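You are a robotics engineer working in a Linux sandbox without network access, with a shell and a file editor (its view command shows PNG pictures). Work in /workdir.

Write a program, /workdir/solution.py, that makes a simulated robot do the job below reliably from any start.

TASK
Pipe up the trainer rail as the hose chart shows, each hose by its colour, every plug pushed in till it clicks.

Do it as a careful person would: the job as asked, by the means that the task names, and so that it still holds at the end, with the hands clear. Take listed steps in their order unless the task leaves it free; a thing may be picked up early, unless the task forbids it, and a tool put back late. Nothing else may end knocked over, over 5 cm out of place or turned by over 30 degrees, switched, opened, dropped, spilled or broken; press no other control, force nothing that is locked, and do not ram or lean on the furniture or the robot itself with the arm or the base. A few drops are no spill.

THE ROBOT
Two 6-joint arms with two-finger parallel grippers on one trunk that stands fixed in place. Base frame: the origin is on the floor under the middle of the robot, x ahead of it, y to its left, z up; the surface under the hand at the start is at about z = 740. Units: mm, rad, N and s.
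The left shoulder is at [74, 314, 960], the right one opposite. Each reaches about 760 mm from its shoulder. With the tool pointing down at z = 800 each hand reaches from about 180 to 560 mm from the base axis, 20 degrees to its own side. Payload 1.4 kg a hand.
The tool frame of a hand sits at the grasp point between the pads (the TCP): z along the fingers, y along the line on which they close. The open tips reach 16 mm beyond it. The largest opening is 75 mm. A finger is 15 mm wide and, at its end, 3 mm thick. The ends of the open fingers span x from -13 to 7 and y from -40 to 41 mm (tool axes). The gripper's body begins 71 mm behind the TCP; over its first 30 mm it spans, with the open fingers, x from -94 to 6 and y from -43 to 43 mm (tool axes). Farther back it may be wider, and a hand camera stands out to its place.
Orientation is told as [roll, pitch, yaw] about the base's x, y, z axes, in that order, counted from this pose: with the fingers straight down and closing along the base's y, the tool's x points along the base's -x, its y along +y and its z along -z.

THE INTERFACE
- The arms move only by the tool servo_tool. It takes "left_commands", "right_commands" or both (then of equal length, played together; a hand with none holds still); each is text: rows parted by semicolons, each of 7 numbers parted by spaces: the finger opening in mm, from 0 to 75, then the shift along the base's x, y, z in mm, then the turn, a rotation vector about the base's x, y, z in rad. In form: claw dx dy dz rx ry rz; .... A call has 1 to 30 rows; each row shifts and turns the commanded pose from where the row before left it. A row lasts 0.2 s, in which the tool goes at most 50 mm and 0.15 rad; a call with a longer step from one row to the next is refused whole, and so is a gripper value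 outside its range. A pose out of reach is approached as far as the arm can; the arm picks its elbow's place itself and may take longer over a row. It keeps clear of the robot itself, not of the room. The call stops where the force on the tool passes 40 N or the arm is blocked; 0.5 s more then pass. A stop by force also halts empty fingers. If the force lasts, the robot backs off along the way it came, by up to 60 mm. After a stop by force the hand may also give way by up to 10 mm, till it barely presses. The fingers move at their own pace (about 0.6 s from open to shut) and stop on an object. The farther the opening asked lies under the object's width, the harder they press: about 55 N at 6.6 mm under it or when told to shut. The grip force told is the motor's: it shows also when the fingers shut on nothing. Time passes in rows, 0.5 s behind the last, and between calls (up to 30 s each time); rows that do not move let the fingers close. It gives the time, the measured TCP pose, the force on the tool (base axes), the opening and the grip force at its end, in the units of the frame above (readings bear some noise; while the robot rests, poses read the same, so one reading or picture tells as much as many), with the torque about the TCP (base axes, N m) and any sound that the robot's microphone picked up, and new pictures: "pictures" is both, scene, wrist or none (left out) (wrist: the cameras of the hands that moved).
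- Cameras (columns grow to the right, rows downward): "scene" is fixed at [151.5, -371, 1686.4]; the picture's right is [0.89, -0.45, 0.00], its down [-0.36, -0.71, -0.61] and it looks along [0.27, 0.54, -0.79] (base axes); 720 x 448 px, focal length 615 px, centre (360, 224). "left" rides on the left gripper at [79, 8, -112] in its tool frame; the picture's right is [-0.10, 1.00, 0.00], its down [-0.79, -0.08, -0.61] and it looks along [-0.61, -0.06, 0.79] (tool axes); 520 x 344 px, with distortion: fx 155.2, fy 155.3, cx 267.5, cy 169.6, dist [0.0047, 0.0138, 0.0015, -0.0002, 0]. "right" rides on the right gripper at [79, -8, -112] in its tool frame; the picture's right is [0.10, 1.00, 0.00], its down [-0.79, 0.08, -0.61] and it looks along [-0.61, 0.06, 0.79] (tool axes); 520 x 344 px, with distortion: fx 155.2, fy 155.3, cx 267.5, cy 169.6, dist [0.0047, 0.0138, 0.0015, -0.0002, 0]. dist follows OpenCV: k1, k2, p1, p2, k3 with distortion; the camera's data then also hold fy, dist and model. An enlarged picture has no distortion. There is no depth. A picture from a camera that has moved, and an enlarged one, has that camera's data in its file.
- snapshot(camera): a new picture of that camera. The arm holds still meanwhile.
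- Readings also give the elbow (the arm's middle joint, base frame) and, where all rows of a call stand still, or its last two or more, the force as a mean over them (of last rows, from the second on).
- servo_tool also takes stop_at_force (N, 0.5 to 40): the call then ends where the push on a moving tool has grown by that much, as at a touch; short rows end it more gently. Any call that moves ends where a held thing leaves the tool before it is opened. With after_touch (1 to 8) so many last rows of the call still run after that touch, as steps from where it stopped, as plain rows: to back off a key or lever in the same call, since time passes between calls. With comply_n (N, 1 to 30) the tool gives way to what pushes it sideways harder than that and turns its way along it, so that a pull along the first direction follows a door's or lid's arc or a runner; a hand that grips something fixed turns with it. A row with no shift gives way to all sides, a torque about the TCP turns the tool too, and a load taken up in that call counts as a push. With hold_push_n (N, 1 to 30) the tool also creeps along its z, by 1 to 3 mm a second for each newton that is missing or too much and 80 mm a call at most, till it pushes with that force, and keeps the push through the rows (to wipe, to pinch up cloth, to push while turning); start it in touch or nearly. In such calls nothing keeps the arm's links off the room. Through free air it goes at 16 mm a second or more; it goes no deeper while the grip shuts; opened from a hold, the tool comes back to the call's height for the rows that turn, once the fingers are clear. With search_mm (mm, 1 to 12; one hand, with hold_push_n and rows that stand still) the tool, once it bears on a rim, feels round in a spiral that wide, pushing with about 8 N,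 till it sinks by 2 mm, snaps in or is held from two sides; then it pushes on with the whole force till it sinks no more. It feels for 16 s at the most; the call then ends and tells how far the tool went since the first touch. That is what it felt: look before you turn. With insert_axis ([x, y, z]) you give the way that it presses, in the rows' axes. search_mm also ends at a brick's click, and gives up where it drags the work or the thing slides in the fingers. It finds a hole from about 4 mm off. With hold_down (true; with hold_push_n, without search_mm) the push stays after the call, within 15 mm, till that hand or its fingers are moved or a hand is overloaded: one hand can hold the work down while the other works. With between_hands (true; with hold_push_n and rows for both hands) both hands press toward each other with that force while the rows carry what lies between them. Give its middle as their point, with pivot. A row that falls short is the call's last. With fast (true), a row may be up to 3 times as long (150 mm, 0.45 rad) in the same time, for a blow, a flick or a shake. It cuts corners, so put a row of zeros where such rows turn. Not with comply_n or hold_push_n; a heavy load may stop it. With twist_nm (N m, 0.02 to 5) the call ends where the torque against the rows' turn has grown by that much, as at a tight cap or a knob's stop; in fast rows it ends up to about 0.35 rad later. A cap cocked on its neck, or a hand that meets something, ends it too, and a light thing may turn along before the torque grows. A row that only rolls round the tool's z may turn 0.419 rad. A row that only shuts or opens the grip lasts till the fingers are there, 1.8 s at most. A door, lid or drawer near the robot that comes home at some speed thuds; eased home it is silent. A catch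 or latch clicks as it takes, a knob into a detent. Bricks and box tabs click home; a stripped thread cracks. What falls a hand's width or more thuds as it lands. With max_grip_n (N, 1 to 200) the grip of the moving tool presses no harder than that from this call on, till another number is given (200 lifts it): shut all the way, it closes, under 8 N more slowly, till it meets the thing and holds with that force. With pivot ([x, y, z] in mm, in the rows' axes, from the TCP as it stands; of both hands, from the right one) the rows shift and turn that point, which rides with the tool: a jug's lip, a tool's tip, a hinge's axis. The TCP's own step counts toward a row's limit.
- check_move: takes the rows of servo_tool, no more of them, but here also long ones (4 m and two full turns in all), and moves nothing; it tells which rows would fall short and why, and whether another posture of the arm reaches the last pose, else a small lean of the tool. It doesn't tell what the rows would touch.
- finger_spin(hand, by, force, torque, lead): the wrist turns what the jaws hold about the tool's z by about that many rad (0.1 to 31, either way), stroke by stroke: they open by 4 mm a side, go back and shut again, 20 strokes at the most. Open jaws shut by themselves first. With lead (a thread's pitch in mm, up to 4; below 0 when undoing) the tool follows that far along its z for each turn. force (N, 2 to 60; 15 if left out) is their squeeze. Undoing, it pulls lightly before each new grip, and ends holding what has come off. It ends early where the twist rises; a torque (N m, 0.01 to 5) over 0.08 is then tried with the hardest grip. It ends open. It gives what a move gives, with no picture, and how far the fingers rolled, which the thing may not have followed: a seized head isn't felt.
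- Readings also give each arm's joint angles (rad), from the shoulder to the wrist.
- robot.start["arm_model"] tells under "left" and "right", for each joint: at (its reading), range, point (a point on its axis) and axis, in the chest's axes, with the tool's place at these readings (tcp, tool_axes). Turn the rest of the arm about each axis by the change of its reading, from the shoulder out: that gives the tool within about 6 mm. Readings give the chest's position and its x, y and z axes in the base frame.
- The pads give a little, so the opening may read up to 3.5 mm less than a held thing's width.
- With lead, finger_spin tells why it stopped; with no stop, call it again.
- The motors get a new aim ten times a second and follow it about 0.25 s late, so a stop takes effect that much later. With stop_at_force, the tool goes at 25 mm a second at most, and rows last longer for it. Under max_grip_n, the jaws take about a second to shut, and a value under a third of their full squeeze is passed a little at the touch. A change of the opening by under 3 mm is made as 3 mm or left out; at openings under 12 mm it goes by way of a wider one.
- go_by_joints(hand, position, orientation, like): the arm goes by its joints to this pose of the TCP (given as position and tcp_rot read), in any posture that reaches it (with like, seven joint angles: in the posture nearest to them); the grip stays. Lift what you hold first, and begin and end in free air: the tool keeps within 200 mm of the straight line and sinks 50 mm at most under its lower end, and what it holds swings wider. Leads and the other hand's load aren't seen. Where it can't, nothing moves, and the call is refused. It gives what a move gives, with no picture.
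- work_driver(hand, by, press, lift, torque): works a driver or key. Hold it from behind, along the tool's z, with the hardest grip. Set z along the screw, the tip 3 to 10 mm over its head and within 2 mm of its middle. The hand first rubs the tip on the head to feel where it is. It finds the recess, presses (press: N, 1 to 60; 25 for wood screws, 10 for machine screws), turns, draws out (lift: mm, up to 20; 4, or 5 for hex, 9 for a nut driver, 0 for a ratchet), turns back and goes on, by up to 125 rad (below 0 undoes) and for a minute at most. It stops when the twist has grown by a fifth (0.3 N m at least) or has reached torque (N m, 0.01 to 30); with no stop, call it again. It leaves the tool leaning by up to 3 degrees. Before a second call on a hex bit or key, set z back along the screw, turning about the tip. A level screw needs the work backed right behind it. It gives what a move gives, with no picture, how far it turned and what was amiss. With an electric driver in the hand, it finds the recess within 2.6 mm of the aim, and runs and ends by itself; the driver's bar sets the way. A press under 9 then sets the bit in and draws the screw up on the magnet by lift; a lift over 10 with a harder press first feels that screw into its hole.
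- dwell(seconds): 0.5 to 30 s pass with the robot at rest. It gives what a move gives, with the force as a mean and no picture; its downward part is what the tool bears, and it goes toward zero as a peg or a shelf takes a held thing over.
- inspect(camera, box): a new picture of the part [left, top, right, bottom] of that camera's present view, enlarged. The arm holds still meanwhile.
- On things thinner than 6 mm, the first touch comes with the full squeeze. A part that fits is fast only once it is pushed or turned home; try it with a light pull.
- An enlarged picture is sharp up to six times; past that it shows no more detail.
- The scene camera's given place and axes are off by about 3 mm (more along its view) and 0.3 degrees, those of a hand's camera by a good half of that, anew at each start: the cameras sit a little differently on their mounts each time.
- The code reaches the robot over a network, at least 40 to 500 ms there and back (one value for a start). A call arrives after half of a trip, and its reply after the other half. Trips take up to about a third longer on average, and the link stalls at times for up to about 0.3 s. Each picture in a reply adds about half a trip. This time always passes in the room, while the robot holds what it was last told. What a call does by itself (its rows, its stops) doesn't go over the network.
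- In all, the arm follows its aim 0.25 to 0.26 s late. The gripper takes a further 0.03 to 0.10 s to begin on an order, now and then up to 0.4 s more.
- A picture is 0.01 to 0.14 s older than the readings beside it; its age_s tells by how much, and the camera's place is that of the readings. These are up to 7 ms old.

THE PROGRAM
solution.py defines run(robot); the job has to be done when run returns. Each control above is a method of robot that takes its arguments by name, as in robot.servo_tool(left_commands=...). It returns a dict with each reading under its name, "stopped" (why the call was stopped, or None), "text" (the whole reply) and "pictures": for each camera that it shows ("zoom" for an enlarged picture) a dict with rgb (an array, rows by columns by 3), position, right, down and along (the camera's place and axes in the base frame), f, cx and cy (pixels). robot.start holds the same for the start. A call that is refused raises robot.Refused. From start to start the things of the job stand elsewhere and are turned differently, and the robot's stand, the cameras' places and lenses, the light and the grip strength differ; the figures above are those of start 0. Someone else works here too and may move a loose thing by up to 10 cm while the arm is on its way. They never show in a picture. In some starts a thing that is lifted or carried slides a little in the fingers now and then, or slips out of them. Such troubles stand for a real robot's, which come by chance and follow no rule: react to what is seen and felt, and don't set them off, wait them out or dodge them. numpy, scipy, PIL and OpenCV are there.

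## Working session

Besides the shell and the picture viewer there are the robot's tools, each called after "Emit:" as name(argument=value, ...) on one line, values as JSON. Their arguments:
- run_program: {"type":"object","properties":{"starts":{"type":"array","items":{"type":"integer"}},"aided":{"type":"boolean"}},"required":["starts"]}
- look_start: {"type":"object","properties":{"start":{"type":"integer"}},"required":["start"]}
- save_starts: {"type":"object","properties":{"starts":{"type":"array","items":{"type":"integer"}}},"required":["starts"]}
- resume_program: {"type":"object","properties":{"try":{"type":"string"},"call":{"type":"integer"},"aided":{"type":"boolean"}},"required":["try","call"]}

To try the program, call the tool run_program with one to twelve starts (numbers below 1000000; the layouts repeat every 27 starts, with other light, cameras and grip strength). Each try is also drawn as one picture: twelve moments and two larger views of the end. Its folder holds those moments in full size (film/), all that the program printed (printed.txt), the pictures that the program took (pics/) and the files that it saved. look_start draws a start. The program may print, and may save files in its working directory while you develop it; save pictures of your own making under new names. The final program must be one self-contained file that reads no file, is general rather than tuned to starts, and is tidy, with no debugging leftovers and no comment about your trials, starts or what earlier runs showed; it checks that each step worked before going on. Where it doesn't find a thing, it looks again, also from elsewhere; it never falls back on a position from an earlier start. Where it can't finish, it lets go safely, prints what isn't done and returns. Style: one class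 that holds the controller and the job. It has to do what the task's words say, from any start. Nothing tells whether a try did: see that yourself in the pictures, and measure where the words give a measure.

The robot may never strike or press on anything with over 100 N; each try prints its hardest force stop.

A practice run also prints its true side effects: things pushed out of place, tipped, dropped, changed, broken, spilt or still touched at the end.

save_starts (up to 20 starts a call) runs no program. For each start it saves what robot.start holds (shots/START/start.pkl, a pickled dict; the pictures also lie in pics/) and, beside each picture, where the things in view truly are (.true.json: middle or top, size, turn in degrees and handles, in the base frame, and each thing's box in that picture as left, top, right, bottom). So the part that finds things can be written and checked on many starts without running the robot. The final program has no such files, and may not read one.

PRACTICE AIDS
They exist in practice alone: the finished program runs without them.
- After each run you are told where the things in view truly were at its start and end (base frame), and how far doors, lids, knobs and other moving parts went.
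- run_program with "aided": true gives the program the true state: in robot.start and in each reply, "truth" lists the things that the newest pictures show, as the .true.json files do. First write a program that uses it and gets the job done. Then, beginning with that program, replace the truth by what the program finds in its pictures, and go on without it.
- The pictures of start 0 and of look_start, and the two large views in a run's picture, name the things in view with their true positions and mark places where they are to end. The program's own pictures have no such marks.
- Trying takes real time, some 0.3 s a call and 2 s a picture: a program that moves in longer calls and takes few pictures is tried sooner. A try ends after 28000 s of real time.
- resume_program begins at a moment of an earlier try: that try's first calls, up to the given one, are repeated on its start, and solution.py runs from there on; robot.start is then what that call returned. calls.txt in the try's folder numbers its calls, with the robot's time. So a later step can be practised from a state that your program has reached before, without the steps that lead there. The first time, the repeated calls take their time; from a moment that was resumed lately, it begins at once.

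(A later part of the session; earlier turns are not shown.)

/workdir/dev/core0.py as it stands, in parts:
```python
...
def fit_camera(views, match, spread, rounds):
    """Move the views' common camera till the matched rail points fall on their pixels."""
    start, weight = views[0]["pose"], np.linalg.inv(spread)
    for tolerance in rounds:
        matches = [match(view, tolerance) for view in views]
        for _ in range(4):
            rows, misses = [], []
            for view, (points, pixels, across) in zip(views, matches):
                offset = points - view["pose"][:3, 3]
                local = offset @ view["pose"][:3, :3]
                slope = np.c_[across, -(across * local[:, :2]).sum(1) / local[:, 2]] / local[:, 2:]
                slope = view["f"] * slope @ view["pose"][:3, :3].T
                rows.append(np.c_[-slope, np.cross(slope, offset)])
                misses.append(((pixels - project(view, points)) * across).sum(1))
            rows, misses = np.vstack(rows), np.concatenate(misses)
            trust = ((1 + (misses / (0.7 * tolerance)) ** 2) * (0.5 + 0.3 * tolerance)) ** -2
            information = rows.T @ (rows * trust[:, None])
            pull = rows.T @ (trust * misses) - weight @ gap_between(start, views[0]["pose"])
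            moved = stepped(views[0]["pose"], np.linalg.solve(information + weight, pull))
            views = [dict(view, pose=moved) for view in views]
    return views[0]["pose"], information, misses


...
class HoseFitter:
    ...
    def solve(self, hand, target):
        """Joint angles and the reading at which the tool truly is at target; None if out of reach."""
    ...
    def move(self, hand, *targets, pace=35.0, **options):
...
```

View /workdir/dev/m.png

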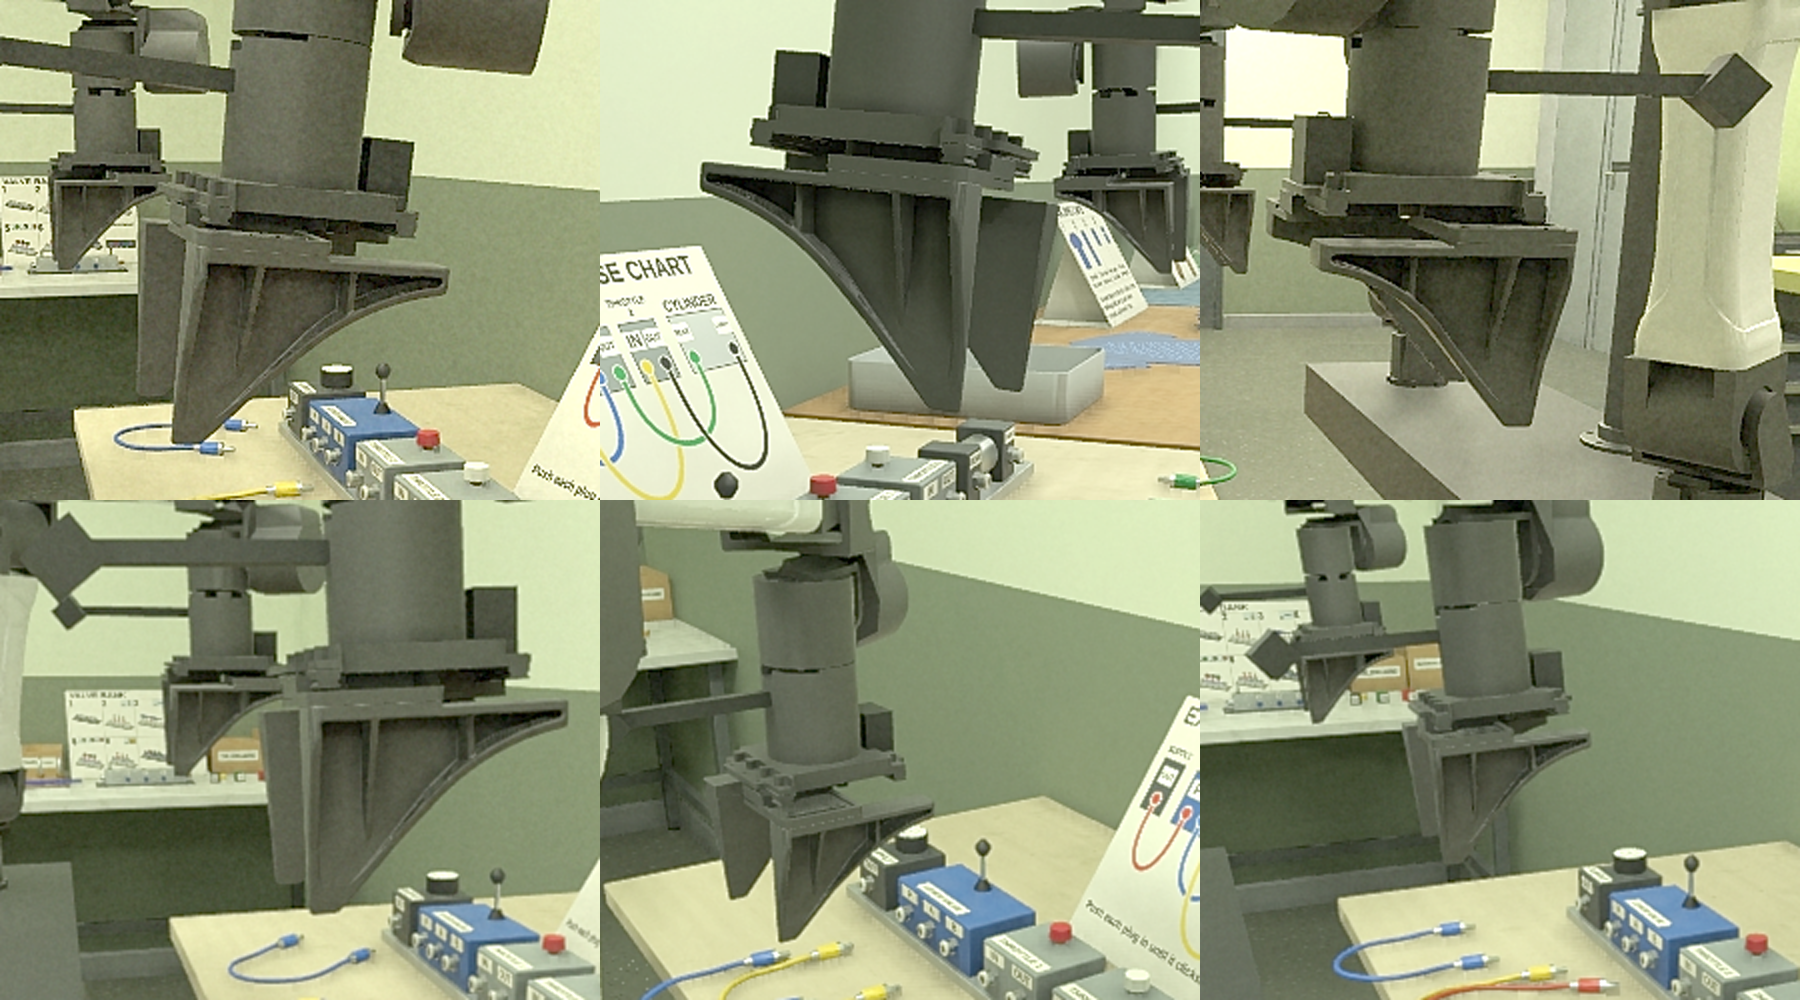

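```bash
cd /workdir/dev; cat > sol.py <<'EOF'
"""Pipe up the trainer rail as its hose chart shows.

Everything is reckoned in the rail's frame: the origin lies on the table under the mouth of the
supply port, X points into the ports, Y to the left and Z up. Lengths are in mm, angles in rad.
A plug's frame sits in the middle of its coloured body, with X toward its tip.
"""
import itertools

import cv2
import numpy as np
from scipy.spatial.transform import Rotation

X, Y, Z = np.eye(3)
DOWN = np.diag([-1.0, 1.0, -1.0])
HANDS = ("left", "right")
JOINTS = [0, 1, 3, 4, 5, 6]
STIFFNESS = np.array([80.0, 80, 80, 10, 10, 10])

# The hose chart, from left to right: port, its place along the rail, colour of its hose.
CHART = (("supply OUT", 0, "red"), ("valve P", -100, "red"), ("valve A", -150, "blue"),
         ("valve B", -200, "yellow"), ("throttle 1 IN", -280, "blue"), ("throttle 1 OUT", -330, "green"),
         ("throttle 2 IN", -400, "yellow"), ("throttle 2 OUT", -450, "black"),
         ("cylinder REAR", -530, "green"), ("cylinder FRONT", -650, "black"))
COLOURS = ("red", "blue", "yellow", "green", "black")
TABLE_Z, TABLE_EDGE, PORT_Z = 740.0, -245.0, 41.0
PORTS = np.array([[0.0, y, PORT_Z] for _, y, _ in CHART])
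STATIONS = np.arange(170.0, -800, -185)

PLUG_RADIUS, PLUG_TIP = 7.6, 32.0
LATCHED, HOME = 12.3, 15.0
CARRY_Z = 68.0

# What is unknown of an arm, as standard deviations: joint offsets, tilt and shift of its foot,
# sag under gravity, shift and turn of its camera, and the play that changes from move to move.
ARM_SD = np.r_[[0.03] * 6, [0.012] * 2, [1.0] * 3, [0.002, 0.002, 0.008, 0.008], [1.5] * 3, [0.003] * 3, [0.003] * 6]
PLAY = slice(21, 27)


# ---------------------------------------------------------------- geometry

def turn(vector):
    return cv2.Rodrigues(np.asarray(vector, float))[0]


def pose(rotation=np.eye(3), position=(0, 0, 0)):
    out = np.eye(4)
    out[:3, :3], out[:3, 3] = rotation, position
    return out


def about(vector, point):
    rotation = turn(vector)
    return pose(rotation, point - rotation @ point)


def apply(frame, points):
    return np.asarray(points, float) @ frame[:3, :3].T + frame[:3, 3]


def shifted(frame, offset):
    return pose(position=offset) @ frame


def gap_between(a, b):
    """The shift and the turn that take frame a to frame b."""
    return np.r_[b[:3, 3] - a[:3, 3], Rotation.from_matrix(b[:3, :3] @ a[:3, :3].T).as_rotvec()]


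def stepped(frame, step):
    return pose(turn(step[3:]) @ frame[:3, :3], frame[:3, 3] + step[:3])


def unit(vector):
    return vector / np.maximum(np.linalg.norm(vector, axis=-1, keepdims=True), 1e-9)


def heading(frame):
    return np.arctan2(frame[1, 0], frame[0, 0])


def wrapped(angle):
    return (angle + np.pi) % (2 * np.pi) - np.pi


def lying(x, y, yaw):
    return pose(turn(Z * yaw), (x, y, PLUG_RADIUS))


def in_port(port, depth_in, aside=(0, 0)):
    """The frame of a plug whose tip is that deep in a port."""
    return pose(position=PORTS[port] + (depth_in - PLUG_TIP, *aside))


def hand_turn(yaw, pitch):
    """A hand that points down, leans forward by pitch and faces along yaw."""
    return turn(Z * yaw) @ turn(-Y * pitch) @ DOWN


def grasp_pose(plug, pitch, backward=False):
    """The hand with its pads on the sides of a plug and its fingertips level with the plug's underside."""
    yaw = heading(plug) + np.pi * backward
    ahead, below = np.cos(pitch) + 11 * np.sin(pitch), 16 * np.cos(pitch) + 5 * np.sin(pitch) - PLUG_RADIUS
    return pose(hand_turn(yaw, pitch), plug[:3, 3] + turn(Z * yaw) @ (-ahead, 0, below))


def finger_points(opening, side):
    """Points all over one finger, in the tool's frame."""
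    points = []
    for z in np.linspace(16, -62, 14):
        front = np.interp(z, (-62, -56, -32, 16), (-90, -90, -45, -6))
        thick = np.interp(z, (-58, 0, 16), (28, 7, 3))
        for x in np.linspace(5, front, 2 + int((5 - front) / 9)):
            points += [(x, side * opening / 2, z), (x, side * (opening / 2 + thick), z)]
    return np.array(points)


CAMERA_CORNERS = np.array(list(itertools.product((70, 102), (-22, 0, 22), (-138, -106))), float)


# ---------------------------------------------------------------- pictures

def project(view, points):
    local = (np.asarray(points, float) - view["pose"][:3, 3]) @ view["pose"][:3, :3]
    return local[..., :2] / np.maximum(local[..., 2:], 1.0) * view["f"] + view["centre"]


def depth(view, points):
    return (np.asarray(points, float) - view["pose"][:3, 3]) @ view["pose"][:3, 2]


def on_level(view, pixels, z):
    """Where the rays through these pixels meet the level z."""
    rays = np.c_[(pixels - view["centre"]) / view["f"], np.ones(len(pixels))] @ view["pose"][:3, :3].T
    return view["pose"][:3, 3] + rays * (z - view["pose"][2, 3]) / np.minimum(rays[:, 2:], -1e-3)


def sample(image, pixels):
    grid = (pixels.reshape(len(pixels), -1, 2) - 0.5).astype(np.float32)
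    values = cv2.remap(image, grid[..., 0], grid[..., 1], cv2.INTER_LINEAR)
    return values.reshape(pixels.shape[:-1] + image.shape[2:])


def in_picture(view, pixels, margin=4):
    return (pixels > margin).all(-1) & (pixels < np.array(view["rgb"].shape[1::-1]) - margin).all(-1)


def paint_out(view, points):
    """Mark the outline of these points as hiding what lies behind it."""
    hull = cv2.convexHull(np.clip(project(view, points), -5000, 5000).astype(np.float32))
    cv2.fillConvexPoly(view["hidden"], np.round(hull).astype(np.int32), 1.0)


def strongest(strength, offsets, span):
    """For each probe across an edge: the index of its best peak, and that peak's place."""
    best = np.clip((strength * np.exp(-0.5 * (offsets / span) ** 2)).argmax(1), 1, len(offsets) - 2)
    before, peak, after = (strength[np.arange(len(best)), best + k] for k in (-1, 0, 1))
    fine = np.clip(0.5 * (before - after) / np.minimum(before - 2 * peak + after, -1e-6), -1, 1)
    return best, offsets[best] + 0.5 * fine, (peak >= before) & (peak >= after)


def edge_slopes(view, points, across):
    """Pixels by which each point moves across its edge, for a mm along each axis."""
    local = (points - view["pose"][:3, 3]) @ view["pose"][:3, :3]
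    slope = np.c_[across, -(across * local[:, :2]).sum(1) / local[:, 2]] / local[:, 2:]
    return view["f"] * slope @ view["pose"][:3, :3].T


# ---------------------------------------------------------------- the rail in a picture

def rail_edges():
    """Points on the rail's light-to-dark edges (holes, labels, feet), the way to the dark side, and the edges' run."""
    points, normals, tangents = [], [], []

    def line(a, b, normal, step):
        a, b = np.array(a, float), np.array(b, float)
        count = max(2, int(np.linalg.norm(b - a) / step))
        for s in (np.arange(count) + 0.5) / count:
            points.append(a + s * (b - a))
            normals.append(normal)
            tangents.append(unit(b - a))

    for y in PORTS[:, 1]:
        for angle in np.arange(18) * np.pi / 9:
            out = np.array([0, np.cos(angle), np.sin(angle)])
            points.append(Y * y + 4.07 * out)
            normals.append(-out)
            tangents.append(np.cross(X, out))
        for s in (1, -1):
            line([14.25, y - 15, 21.9 + 6.6 * s], [14.25, y + 15, 21.9 + 6.6 * s], Z * s, 4)
            line([14.25, y + 17.1 * s, 17], [14.25, y + 17.1 * s, 27], Y * s, 2.5)
    for y, half in ((0, 30.1), (-150, 45.1), (-305, 42.1), (-425, 42.1)):
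        for s in (1, -1):
            line([28.7 + 8.1 * s, y - half + 2, 33.15], [28.7 + 8.1 * s, y + half - 2, 33.15], X * s, 6)
            line([22.5, y + half * s, 33.15], [34.5, y + half * s, 33.15], Y * s, 3)
    for y, half in ((0, 30), (-150, 74), (-305, 43), (-425, 43), (-530, 17), (-650, 17)):
        line([15.7, y - half, -26.85], [15.7, y + half, -26.85], Z, 6)
    return np.array(points) + Z * PORT_Z, np.array(normals), np.array(tangents)


EDGE_POINTS, EDGE_NORMALS, EDGE_TANGENTS = rail_edges()


def match_edges(view, reach):
    """Rail edges in view: their points, the pixels where they are seen, and the way across them."""
    pixels, far = project(view, EDGE_POINTS), depth(view, EDGE_POINTS)
    seen = (far > 30) & (far < 600) & in_picture(view, pixels, 6) & (sample(view["hidden"], pixels) == 0)
    if not seen.any():
        return np.zeros((0, 3)), np.zeros((0, 2)), np.zeros((0, 2))
    points, pixels = EDGE_POINTS[seen], pixels[seen]
    along = unit(project(view, points + EDGE_TANGENTS[seen]) - pixels)
    across = along[:, ::-1] * [-1, 1]
    across *= np.sign(((project(view, points + EDGE_NORMALS[seen]) - pixels) * across).sum(1))[:, None]
    span = reach * view["f"] / np.median(far[seen]) + 1.5
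    offsets = np.arange(-span, span + 0.01, 0.5)
    probes = pixels[:, None] + offsets[None, :, None] * across[:, None]
    level = sum(sample(view["grey"], probes + s * along[:, None]) for s in (-1, 0, 1)) / 3
    fall = level[:, :-4] - level[:, 4:]
    best, shift, peaked = strongest(fall, offsets[2:-2], span)
    rows = np.arange(len(best))
    good = peaked & (fall[rows, best] > 10) & (level[rows, best] > 55)
    return points[good], (pixels + shift[:, None] * across)[good], across[good]


def find_rings(view):
    """Pixels that look like a port: a dark hole in a light ring."""
    ys, zs = np.meshgrid(np.arange(250.0, -900, -1), np.arange(130.0, -40, -1))
    plane = np.stack([0 * ys, ys, zs], -1)
    flat = sample(view["grey"], project(view, plane))
    radius = np.hypot(*np.mgrid[-7:8, -7:8])
    match = cv2.matchTemplate(flat, np.clip(radius - 3.5, 0, 1).astype(np.float32), cv2.TM_CCOEFF_NORMED,
                              mask=(radius < 7.3).astype(np.float32))
    match = np.nan_to_num(match, posinf=0, neginf=0)
    contrast = (cv2.dilate(flat, np.ones((11, 11))) - cv2.erode(flat, np.ones((5, 5))))[7:-7, 7:-7]
    match[(contrast < 45) | (match > 1)] = 0
    return project(view, plane[7:-7, 7:-7][(match > 0.75) & (match == cv2.dilate(match, np.ones((9, 9))))])


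def match_rings(view, _reach):
    rings = view["rings"]
    points = PORTS[np.linalg.norm(rings[:, None] - project(view, PORTS), axis=2).argmin(1)]
    return np.repeat(points, 2, 0), np.repeat(rings, 2, 0), np.tile(np.eye(2), (len(rings), 1))


def fit_camera(views, start, match, spread, rounds):
    """Move the views' common camera till the matched rail points fall on their pixels."""
    camera, weight = start, np.linalg.inv(spread)
    for reach in rounds:
        matches = [match(dict(view, pose=camera), reach) for view in views]
        for _ in range(4):
            rows, misses = [], []
            for view, (points, pixels, across) in zip(views, matches):
                view = dict(view, pose=camera)
                slope = edge_slopes(view, points, across)
                rows.append(np.c_[-slope, np.cross(slope, points - camera[:3, 3])])
                misses.append(((pixels - project(view, points)) * across).sum(1))
            rows, misses = np.vstack(rows), np.concatenate(misses)
            trust = ((1 + (misses / (0.7 * reach)) ** 2) * (0.5 + 0.3 * reach)) ** -2
            information = rows.T @ (rows * trust[:, None])
            pull = rows.T @ (trust * misses) - weight @ gap_between(start, camera)
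            camera = stepped(camera, np.linalg.solve(information + weight, pull))
    return camera, information, misses


def guess_camera(views, spread):
    """Camera poses under which the rings in view are ports, the likeliest first."""
    start, scored = views[0]["pose"], []
    views = [dict(view, rings=find_rings(view)) for view in views]
    spots = np.vstack([on_level(view, view["rings"], PORT_Z) for view in views])
    for spot in spots[np.argsort(np.linalg.norm(spots - [0, start[1, 3], PORT_Z], axis=1))[:3]]:
        for port in PORTS[np.abs(PORTS[:, 1] - spot[1]) < 3 * np.sqrt(spread[1, 1]) + 40]:
            camera, _, misses = fit_camera(views, shifted(start, port - spot), match_rings, spread, (16, 8, 4, 2))
            scored.append(((np.hypot(*misses.reshape(-1, 2).T) < 2).sum(), camera))
    return [camera for count, camera in sorted(scored, key=lambda entry: -entry[0])[:4] if count >= 3]


# ---------------------------------------------------------------- plugs in a picture

def turned_part(sides, *sections):
    """Corners of a prism round the X axis, from (x, half width) pairs."""
    angles = (np.arange(sides) + 0.5) * 2 * np.pi / sides
    ring = np.stack([0 * angles, np.cos(angles), np.sin(angles)], 1) / np.cos(np.pi / sides)
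    return np.vstack([X * x + half * ring for x, half in sections])


# Ferrule, body, nut and stem; only the body has the hose's colour.
PLUG_PARTS = ((turned_part(20, (-20, 4.2), (-12, 5.2)), False),
              (turned_part(8, (-12, 6.56), (-10, 7.67), (12, 7.67)), True),
              (turned_part(8, (12, 7.67), (17, 7.67)), False),
              (turned_part(20, (17, 3.5), (30.7, 3.5), (PLUG_TIP, 2.4)), False))

# Spots on and round a lying plug: on its body, on its metal nose, beside it, on its ferrule, on its hose.
PLUG_SPOTS = ([(x, y, 7.6 - 0.4 * abs(y)) for x in (-8, -4, 0, 4, 8) for y in (-5, 0, 5)],
              [(16, 0, 7.6), (16, -4, 6), (16, 4, 6), (22, 0, 3.5), (27, 0, 2)],
              [(x, y, 0) for x in (-6, 0, 6) for y in (-13, 13)],
              [(-16, 0, 4.7)],
              [(-24, 0, 2), (-28, 0, 1), (-32, 0, 0)])


def tint(view, colour):
    """How well each pixel has a hose's colour, from 0 to 1, with the table top as the white balance."""
    if colour not in view["tints"]:
        light = np.log((view["soft"] + 8) / (view["table"] + 8))
        red, blue, level = light[..., 0] - light[..., 1], light[..., 2] - light[..., 1], light.max(-1)
        margins = {"red": lambda: (red - 0.42) / 0.15,
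                   "green": lambda: np.minimum((-red - 0.4) / 0.12, (0.3 - blue) / 0.15),
                   "blue": lambda: (blue - 0.5) / 0.12,
                   "yellow": lambda: np.minimum((-blue - 0.45) / 0.12, (0.35 - np.abs(red)) / 0.1),
                   "black": lambda: np.minimum((-level - 0.8) / 0.15, (0.4 - np.hypot(red, blue)) / 0.1)}
        view["tints"][colour] = (0.5 + 0.5 * np.tanh(margins[colour]())).astype(np.float32)
    return view["tints"][colour]


def likeness(view, colour, rotations, places):
    """How much the picture looks like a plug, from 0 to 1, for each pair of rotation and place."""
    plain = tint(view, colour)
    width = 1 + 2 * int(2 * view["f"] / max(np.median(depth(view, places)), 50))
    shares = []
    for spots, image in zip(PLUG_SPOTS, [plain] * 4 + [cv2.dilate(plain, np.ones((width, width)))]):
        points = np.einsum("rij,sj->rsi", rotations, np.array(spots, float))[:, None] + places[None, :, None]
        shares.append(sample(image, project(view, points)).mean(-1))
    body, nose, beside, ferrule, hose = shares
    return body * (1 - nose) * (1 - 0.6 * beside) * (1 - 0.3 * ferrule) * (0.5 + 0.5 * hose)


def find_plugs(view, colour):
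    """The plugs of a colour that lie on the table in this view, as (likeness, frame), the best first."""
    thickness = cv2.distanceTransform((tint(view, colour) > 0.5).astype(np.uint8), cv2.DIST_L2, 5)
    rows, columns = np.nonzero((thickness > 2) & (thickness == cv2.dilate(thickness, np.ones((5, 5)))))
    spots = on_level(view, np.c_[columns, rows] + 0.5, PLUG_RADIUS)
    radius = thickness[rows, columns] * depth(view, spots) / view["f"]
    plausible = ((radius > 4.4) & (radius < 16) & (spots[:, 0] > TABLE_EDGE - 15) & (spots[:, 0] < 0)
                 & (view["hidden"][rows, columns] == 0))
    rotations = np.array([turn(Z * yaw) for yaw in np.arange(36) * np.pi / 18])
    nearby = np.array([(x, y, 0.0) for x in range(-8, 9, 2) for y in range(-8, 9, 2)])
    found, tried = [], []
    for spot in spots[plausible][np.argsort(-radius[plausible])]:
        if all(np.linalg.norm(spot - other) > 6 for other in tried) and len(tried) < 40:
            tried.append(spot)
            scores = likeness(view, colour, rotations, spot + nearby)
            r, p = np.unravel_index(scores.argmax(), scores.shape)
            found.append((scores[r, p], pose(rotations[r], spot + nearby[p])))
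    return apart([entry for entry in found if entry[0] > 0.4], lambda entry: entry)


def apart(entries, score_and_frame):
    """The best-scoring entries of those whose frames nearly coincide."""
    kept = []
    for entry in sorted(entries, key=lambda entry: -score_and_frame(entry)[0]):
        place = score_and_frame(entry)[1][:3, 3]
        if all(np.linalg.norm(place - score_and_frame(other)[1][:3, 3]) > 14 for other in kept):
            kept.append(entry)
    return kept


def body_border(view, plug):
    """Points on the border of a plug's coloured body as the camera sees it, and the way out of the colour."""
    eye = apply(np.linalg.inv(plug), view["pose"][:3, 3])[0]
    scale = view["f"] / max(depth(view, plug[:3, 3]), 30)
    shapes, points, normals = [], [], []
    for corners, coloured in sorted(PLUG_PARTS, key=lambda p: -abs(np.clip(eye, p[0][0, 0], p[0][-1, 0]) - eye)):
        pixels = project(view, apply(plug, corners))
        hull = cv2.convexHull(pixels.astype(np.float32), returnPoints=False)[:, 0]
        corners, pixels = corners[hull], pixels[hull]
        sides = np.roll(pixels, -1, 0) - pixels
        lengths = np.linalg.norm(sides, axis=1)
        starts = np.r_[0, np.cumsum(lengths)]
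        marks = np.linspace(0, starts[-1], int(np.clip(starts[-1] / scale, 8, 150)), endpoint=False)
        side = np.minimum(np.searchsorted(starts, marks, "right") - 1, len(sides) - 1)
        share = ((marks - starts[side]) / np.maximum(lengths[side], 1e-9))[:, None]
        points.append(corners[side] * (1 - share) + np.roll(corners, -1, 0)[side] * share)
        normals.append(unit(sides[side])[:, ::-1] * [1, -1])
        shapes.append((pixels, sides, coloured))
    points, normals = np.vstack(points), np.vstack(normals)
    pixels, colours = project(view, apply(plug, points)), []
    for offset in (-0.6, -0.05, 0.05, 0.6):
        colours.append(np.zeros(len(points), bool))
        for corners, sides, coloured in shapes:
            to = (pixels + offset * scale * normals)[:, None] - corners
            colours[-1][(sides[:, 0] * to[..., 1] - sides[:, 1] * to[..., 0] >= 0).all(1)] = coloured
    keep = (colours[0] == colours[1]) & (colours[1] != colours[2]) & (colours[2] == colours[3])
    return points[keep], (normals * np.where(colours[1], 1, -1)[:, None])[keep]


def fit_plug(view, colour, start, spread, rounds, held=False):
    """Move a plug's frame till its body's border fits the picture. Also gives the share of the border that fits."""
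    plug, weight = start, np.diag(np.asarray(spread, float) ** -2)
    for reach in rounds:
        points, across = body_border(view, plug)
        usable = (points[:, 0] < -8) | ((points[:, 0] > 11.9) & (np.abs(points[:, 1]) < 6)) | (not held)
        points, across = points[usable], across[usable]
        if len(points) < 10:
            return start, 0.0
        pixels = project(view, apply(plug, points))
        scale = view["f"] / max(depth(view, plug[:3, 3]), 30)
        span = reach * scale + 3
        offsets = np.arange(-span, span + 0.01, 0.5)
        probes = pixels[:, None] + offsets[None, :, None] * across[:, None]
        rgb, coloured = sample(view["soft"], probes), sample(tint(view, colour), probes)
        fall = coloured[:, :-6] - coloured[:, 6:]
        strength = np.linalg.norm(rgb[:, 2:-4] - rgb[:, 4:-2], axis=2) * np.clip(fall, 0, 0.2)
        best, shift, _ = strongest(strength, offsets[3:-3], span)
        seen = (fall[np.arange(len(best)), best] > 0.2) & in_picture(view, pixels)
        pixels = pixels + shift[:, None] * across
        for _ in range(3):
            placed = apply(plug, points)
            slope = edge_slopes(view, placed, across) / scale
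            rows = np.c_[slope, np.cross(placed - plug[:3, 3], slope)]
            misses = ((pixels - project(view, placed)) * across).sum(1) / scale
            trust = seen * ((1 + (misses / (0.7 * reach)) ** 2) * (0.1 + 0.3 * reach)) ** -2
            pull = rows.T @ (trust * misses) - weight @ gap_between(start, plug)
            plug = stepped(plug, np.linalg.solve(rows.T @ (rows * trust[:, None]) + weight, pull))
    return plug, float(np.mean(seen & (np.abs(misses) < 0.25 + 0.5 / scale)))
EOF
cat > det1.py <<'EOF'
import pickle,sys,time
from sol import *
def load(v):
    v=dict(v); rgb=v['rgb'].astype(np.float32); v['soft']=cv2.GaussianBlur(rgb,(0,0),.7); v['tints']={}; v['hidden']=np.zeros(rgb.shape[:2],np.float32)
    v['grey']=v['soft'][...,:2].mean(2)
    for sd in (1,-1): paint_out(v,apply(v['tool'],finger_points(v['gap'],sd)))
    xs,ys=np.meshgrid(np.arange(-235,-5,6.),np.arange(-850,250,6.)); px=project(v,np.stack([xs,ys,0*xs],-1)).reshape(-1,2); px=px[in_picture(v,px)]
    c=sample(v['soft'],px); l=c.mean(1); v['table']=np.median(c[l>np.percentile(l,40)],0)
    return v
if __name__=='__main__':
  ims=[]
  for run in sys.argv[1:]:
    D=pickle.load(open('../runs/%s/views.pkl'%run,'rb'))
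    V=[load(v) for v in D['views'] if v.get('tag')=='survey']
    truth=[v for v in D['views'] if 'truth' in v][0]['truth']
    print(run); t0=time.time()
    for v in V:
        out=[]
        for col in COLOURS:
            for sc,F in find_plugs(v,col):
                F2,q=fit_plug(v,col,F,[3,3,1,.05,.05,.2],(2,1,.6))
                t=min([t for t in truth if t[0]==col],key=lambda t:np.linalg.norm(t[1]-F[:3,3]))
                e=apply(F2,[6,0,0])-t[1]
                out.append('%s %.2f %.2f dy%.0f e%.0f,%.0f a%.0f'%(col[:3],sc,q,F[1,3]-v['pose'][1,3],e[0],e[1],np.degrees(wrapped(heading(F2)-np.radians(t[2]+90)))))
        print(' | '.join(out))
    print(time.time()-t0)
EOF
python3 det1.py 020_start0 020_start3 020_start15 020_start17
```

```text
020_start0
blu 0.98 0.88 dy-153 e-2,2 a-0 | blu 0.88 0.81 dy-264 e-3,4 a0 | yel 0.99 0.81 dy-193 e-1,3 a-1 | bla 0.53 0.19 dy182 e28,622 a-135 | bla 0.44 0.22 dy192 e49,636 a-10 | bla 0.44 0.12 dy227 e46,677 a80 | bla 0.43 0.22 dy185 e-14,626 a-117 | bla 0.40 0.11 dy183 e-37,625 a-128
red 0.97 0.76 dy-151 e-3,2 a-0 | red 0.89 0.62 dy-265 e-4,3 a-2 | blu 0.98 0.91 dy42 e-1,2 a0 | blu 0.98 0.89 dy-69 e-2,2 a-0 | yel 0.99 0.89 dy-110 e-2,1 a-2 | yel 0.99 0.80 dy4 e-0,2 a1 | yel 0.50 0.07 dy-21 e-158,-17 a122 | bla 0.63 0.33 dy-236 e-21,16 a133
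red 0.99 0.86 dy49 e-2,2 a0 | red 0.99 0.87 dy-66 e-1,2 a-1 | blu 0.99 0.88 dy130 e-0,3 a-0 | yel 0.99 0.68 dy89 e-1,2 a-5 | yel 0.97 0.80 dy204 e-0,3 a-2 | yel 0.48 0.22 dy212 e-79,11 a-178 | gre 0.99 0.84 dy-201 e-2,1 a0 | bla 0.85 0.96 dy-44 e-1,1 a-1 | bla 0.77 0.34 dy-152 e-4,9 a0
red 0.99 0.87 dy-18 e-1,5 a0 | red 0.98 0.87 dy95 e0,5 a0 | blu 0.98 0.87 dy178 e0,5 a-0 | blu 0.87 0.68 dy292 e0,6 a-1 | yel 0.99 0.87 dy138 e1,5 a1 | yel 0.81 0.83 dy253 e1,6 a-1 | yel 0.43 0.24 dy261 e-87,14 a-178 | gre 0.99 0.81 dy-152 e-0,5 a-0 | bla 0.94 0.96 dy3 e0,4 a-0 | bla 0.66 0.78 dy-111 e-0,4 a0
red 0.98 0.72 dy176 e-1,0 a-0 | red 0.88 0.63 dy292 e-2,0 a1 | gre 0.99 0.89 dy-68 e-1,2 a-1 | gre 0.99 0.93 dy42 e-1,2 a-0 | bla 0.86 0.92 dy83 e-1,1 a1 | bla 0.85 0.79 dy198 e-0,2 a-1 | bla 0.45 0.26 dy190 e-38,-12 a-155
gre 0.99 0.73 dy123 e-4,-2 a1 | gre 0.50 0.22 dy230 e-7,-6 a51 | bla 0.67 0.16 dy-175 e-25,-452 a122 | bla 0.51 0.22 dy-174 e41,-451 a128 | bla 0.51 0.15 dy-174 e27,-453 a41 | bla 0.50 0.16 dy-174 e-7,-452 a127 | bla 0.48 0.24 dy262 e-15,-24 a-128 | bla 0.46 0.27 dy-175 e58,-453 a123 | bla 0.45 0.18 dy-174 e93,-452 a44
0.7562618255615234
020_start3
blu 0.99 0.87 dy-14 e-17,13 a0 | blu 0.99 0.74 dy-124 e-14,11 a0 | yel 0.50 0.17 dy-284 e-27,21 a120 | bla 0.55 0.38 dy193 e82,610 a14 | bla 0.53 0.19 dy183 e58,597 a-120 | bla 0.48 0.23 dy238 e81,659 a86 | bla 0.46 0.20 dy188 e17,600 a-98 | bla 0.44 0.15 dy187 e-5,600 a-99 | bla 0.41 0.27 dy192 e-25,610 a-165
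red 0.91 0.80 dy-260 e-7,12 a0 | blu 0.99 0.95 dy74 e-15,10 a-0 | blu 0.96 0.89 dy184 e-18,12 a-0 | yel 0.99 0.87 dy-92 e-11,11 a-2 | yel 0.88 0.87 dy-198 e-9,13 a-2 | yel 0.46 0.16 dy-193 e-100,-91 a-64 | bla 0.79 0.34 dy-198 e-8,18 a3 | bla 0.43 0.09 dy-184 e-69,38 a142
red 0.99 0.91 dy-64 e-6,11 a1 | red 0.98 0.76 dy-177 e-3,11 a1 | yel 1.00 0.89 dy104 e-11,11 a0 | yel 0.99 0.81 dy-1 e-8,12 a-1 | bla 0.80 0.82 dy-9 e-9,9 a1 | bla 0.62 0.30 dy-113 e-3,16 a4
red 0.99 0.92 dy-49 e-5,12 a0 | red 0.98 0.88 dy-163 e-2,12 a2 | yel 1.00 0.93 dy120 e-11,14 a1 | yel 0.99 0.88 dy15 e-7,14 a-2 | bla 0.77 0.79 dy6 e-9,10 a1 | bla 0.65 0.35 dy-98 e-3,17 a5 | bla 0.41 0.24 dy-92 e-56,28 a177
red 0.99 0.92 dy33 e-4,10 a0 | red 0.99 0.89 dy147 e-7,11 a0 | yel 0.97 0.83 dy211 e-8,13 a1 | yel 0.46 0.23 dy193 e-49,-13 a-170 | gre 0.99 0.86 dy-120 e-0,9 a0 | gre 0.44 0.05 dy-145 e-100,89 a167 | gre 0.44 0.02 dy-180 e-49,47 a1 | gre 0.40 0.06 dy-108 e-105,118 a-108
red 0.98 0.64 dy231 e-6,10 a-1 | gre 0.99 0.92 dy-21 e1,9 a-0 | gre 0.99 0.92 dy79 e-2,10 a2 | bla 0.60 0.15 dy-197 e30,-474 a149 | bla 0.49 0.09 dy-197 e86,-474 a58 | bla 0.49 0.15 dy-197 e49,-473 a156 | bla 0.49 0.14 dy-196 e113,-473 a151 | bla 0.48 0.17 dy-198 e147,-477 a45 | bla 0.48 0.09 dy-198 e164,-474 a164 | bla 0.47 0.13 dy-198 e101,-478 a47 | bla 0.41 0.15 dy111 e-76,-175 a-103
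0.7477490901947021
020_start15
blu 0.99 0.90 dy8 e1,-10 a0 | blu 0.99 0.76 dy-106 e-1,-10 a1 | yel 0.98 0.90 dy-211 e-4,-10 a-2 | yel 0.44 0.17 dy-199 e-77,3 a173 | bla 0.55 0.18 dy180 e-77,693 a-129 | bla 0.51 0.41 dy191 e-56,705 a0 | bla 0.48 0.20 dy185 e-119,696 a-111 | bla 0.45 0.20 dy236 e-54,755 a70 | bla 0.43 0.32 dy184 e-175,705 a-179 | bla 0.42 0.15 dy184 e-140,697 a-109 | bla 0.41 0.32 dy188 e-164,705 a-180
red 0.99 0.86 dy-175 e-8,-11 a0 | blu 0.99 0.90 dy88 e-1,-11 a-0 | blu 0.99 0.91 dy203 e1,-11 a-1 | yel 1.00 0.96 dy-15 e-4,-11 a0 | yel 0.99 0.93 dy-157 e-7,-11 a0 | bla 0.63 0.17 dy-318 e-24,7 a127
red 0.99 0.94 dy24 e-8,-10 a1 | red 0.99 0.93 dy-87 e-11,-12 a-0 | red 0.45 0.04 dy-7 e-150,66 a-113 | yel 1.00 0.96 dy46 e-8,-7 a2 | yel 0.99 0.92 dy186 e-4,-9 a2 | yel 0.41 0.15 dy185 e-69,-17 a-170 | gre 0.99 0.75 dy-176 e-12,-13 a1 | gre 0.70 0.70 dy-294 e-15,-14 a2 | bla 0.78 0.38 dy-240 e-16,-8 a4 | bla 0.63 0.20 dy-124 e-17,-1 a145
red 0.99 0.92 dy-68 e-10,-10 a0 | red 0.99 0.93 dy41 e-7,-10 a1 | yel 1.00 0.97 dy64 e-7,-7 a3 | yel 0.99 0.93 dy204 e-3,-8 a2 | gre 0.99 0.68 dy-156 e-12,-10 a-0 | bla 0.83 0.41 dy-219 e-17,-4 a-0 | bla 0.77 0.88 dy-112 e-10,-12 a-0
red 0.99 0.93 dy124 e-10,-12 a-0 | red 0.97 0.68 dy235 e-7,-12 a-0 | gre 0.99 0.85 dy-79 e-15,-14 a1 | gre 0.99 0.87 dy36 e-13,-13 a-0 | bla 0.89 0.95 dy-35 e-14,-14 a-1 | bla 0.85 0.94 dy80 e-11,-14 a0
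gre 0.99 0.81 dy120 e-16,-13 a-0 | gre 0.98 0.69 dy235 e-15,-14 a-2 | gre 0.48 0.07 dy214 e-122,-31 a42 | bla 0.80 0.85 dy164 e-15,-14 a-1 | bla 0.71 0.68 dy279 e-13,-15 a0 | bla 0.61 0.13 dy-198 e-134,-375 a133 | bla 0.58 0.32 dy-200 e-76,-374 a129 | bla 0.55 0.16 dy-200 e-46,-373 a134 | bla 0.53 0.16 dy-199 e-21,-372 a139 | bla 0.52 0.19 dy-199 e-108,-374 a132 | bla 0.50 0.25 dy273 e-59,-25 a-161 | bla 0.49 0.18 dy-199 e3,-375 a124
0.7599613666534424
020_start17
blu 0.99 0.87 dy-114 e-19,13 a-0 | blu 0.98 0.86 dy-9 e-21,14 a-0 | yel 0.99 0.82 dy-220 e-17,13 a-1 | bla 0.53 0.19 dy181 e-3,608 a-3 | bla 0.45 0.22 dy185 e-64,607 a-84 | bla 0.41 0.07 dy227 e-3,657 a106 | bla 0.40 0.04 dy181 e-129,607 a-161
red 0.51 0.28 dy-284 e-29,21 a119 | blu 0.97 0.90 dy81 e-19,11 a0 | blu 0.94 0.93 dy188 e-22,12 a-0 | yel 1.00 0.82 dy-25 e-18,11 a1 | yel 1.00 0.87 dy-127 e-15,9 a-1 | yel 0.51 0.06 dy-33 e-128,112 a143 | yel 0.45 0.05 dy-53 e-128,92 a165 | bla 0.71 0.70 dy-215 e-14,11 a-0
red 0.99 0.93 dy-90 e-12,9 a1 | red 0.93 0.73 dy-200 e-9,11 a2 | red 0.68 0.56 dy-143 e-57,-49 a-108 | red 0.67 0.44 dy-109 e-55,-3 a70 | yel 1.00 0.95 dy74 e-15,8 a-0 | yel 0.99 1.00 dy175 e-17,9 a-5 | bla 0.83 0.93 dy-15 e-13,9 a0 | bla 0.57 0.91 dy-120 e-11,7 a-1
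red 0.99 0.78 dy-74 e-11,11 a-1 | red 0.94 0.63 dy-184 e-9,13 a-1 | red 0.67 0.42 dy-121 e-56,-45 a-110 | red 0.67 0.39 dy-94 e-54,-2 a69 | blu 0.48 0.26 dy296 e-23,13 a63 | yel 0.99 0.95 dy90 e-14,11 a0 | yel 0.95 0.98 dy193 e-17,13 a-5 | bla 0.73 0.87 dy1 e-13,12 a1 | bla 0.66 0.40 dy-102 e-9,14 a8
red 0.99 0.86 dy122 e-11,11 a1 | red 0.97 0.86 dy12 e-9,11 a-1 | red 0.63 0.38 dy129 e-55,24 a66 | red 0.57 0.26 dy99 e-66,-17 a-143 | gre 0.99 0.82 dy-127 e-6,10 a-0 | gre 0.59 0.11 dy-229 e-5,14 a-2
red 0.97 0.74 dy211 e-10,11 a1 | gre 0.99 0.89 dy-34 e-5,10 a1 | gre 0.99 0.87 dy72 e-7,11 a-0 | bla 0.47 0.29 dy-205 e-22,-490 a-153 | bla 0.44 0.13 dy-200 e14,-477 a160
0.7038562297821045
```

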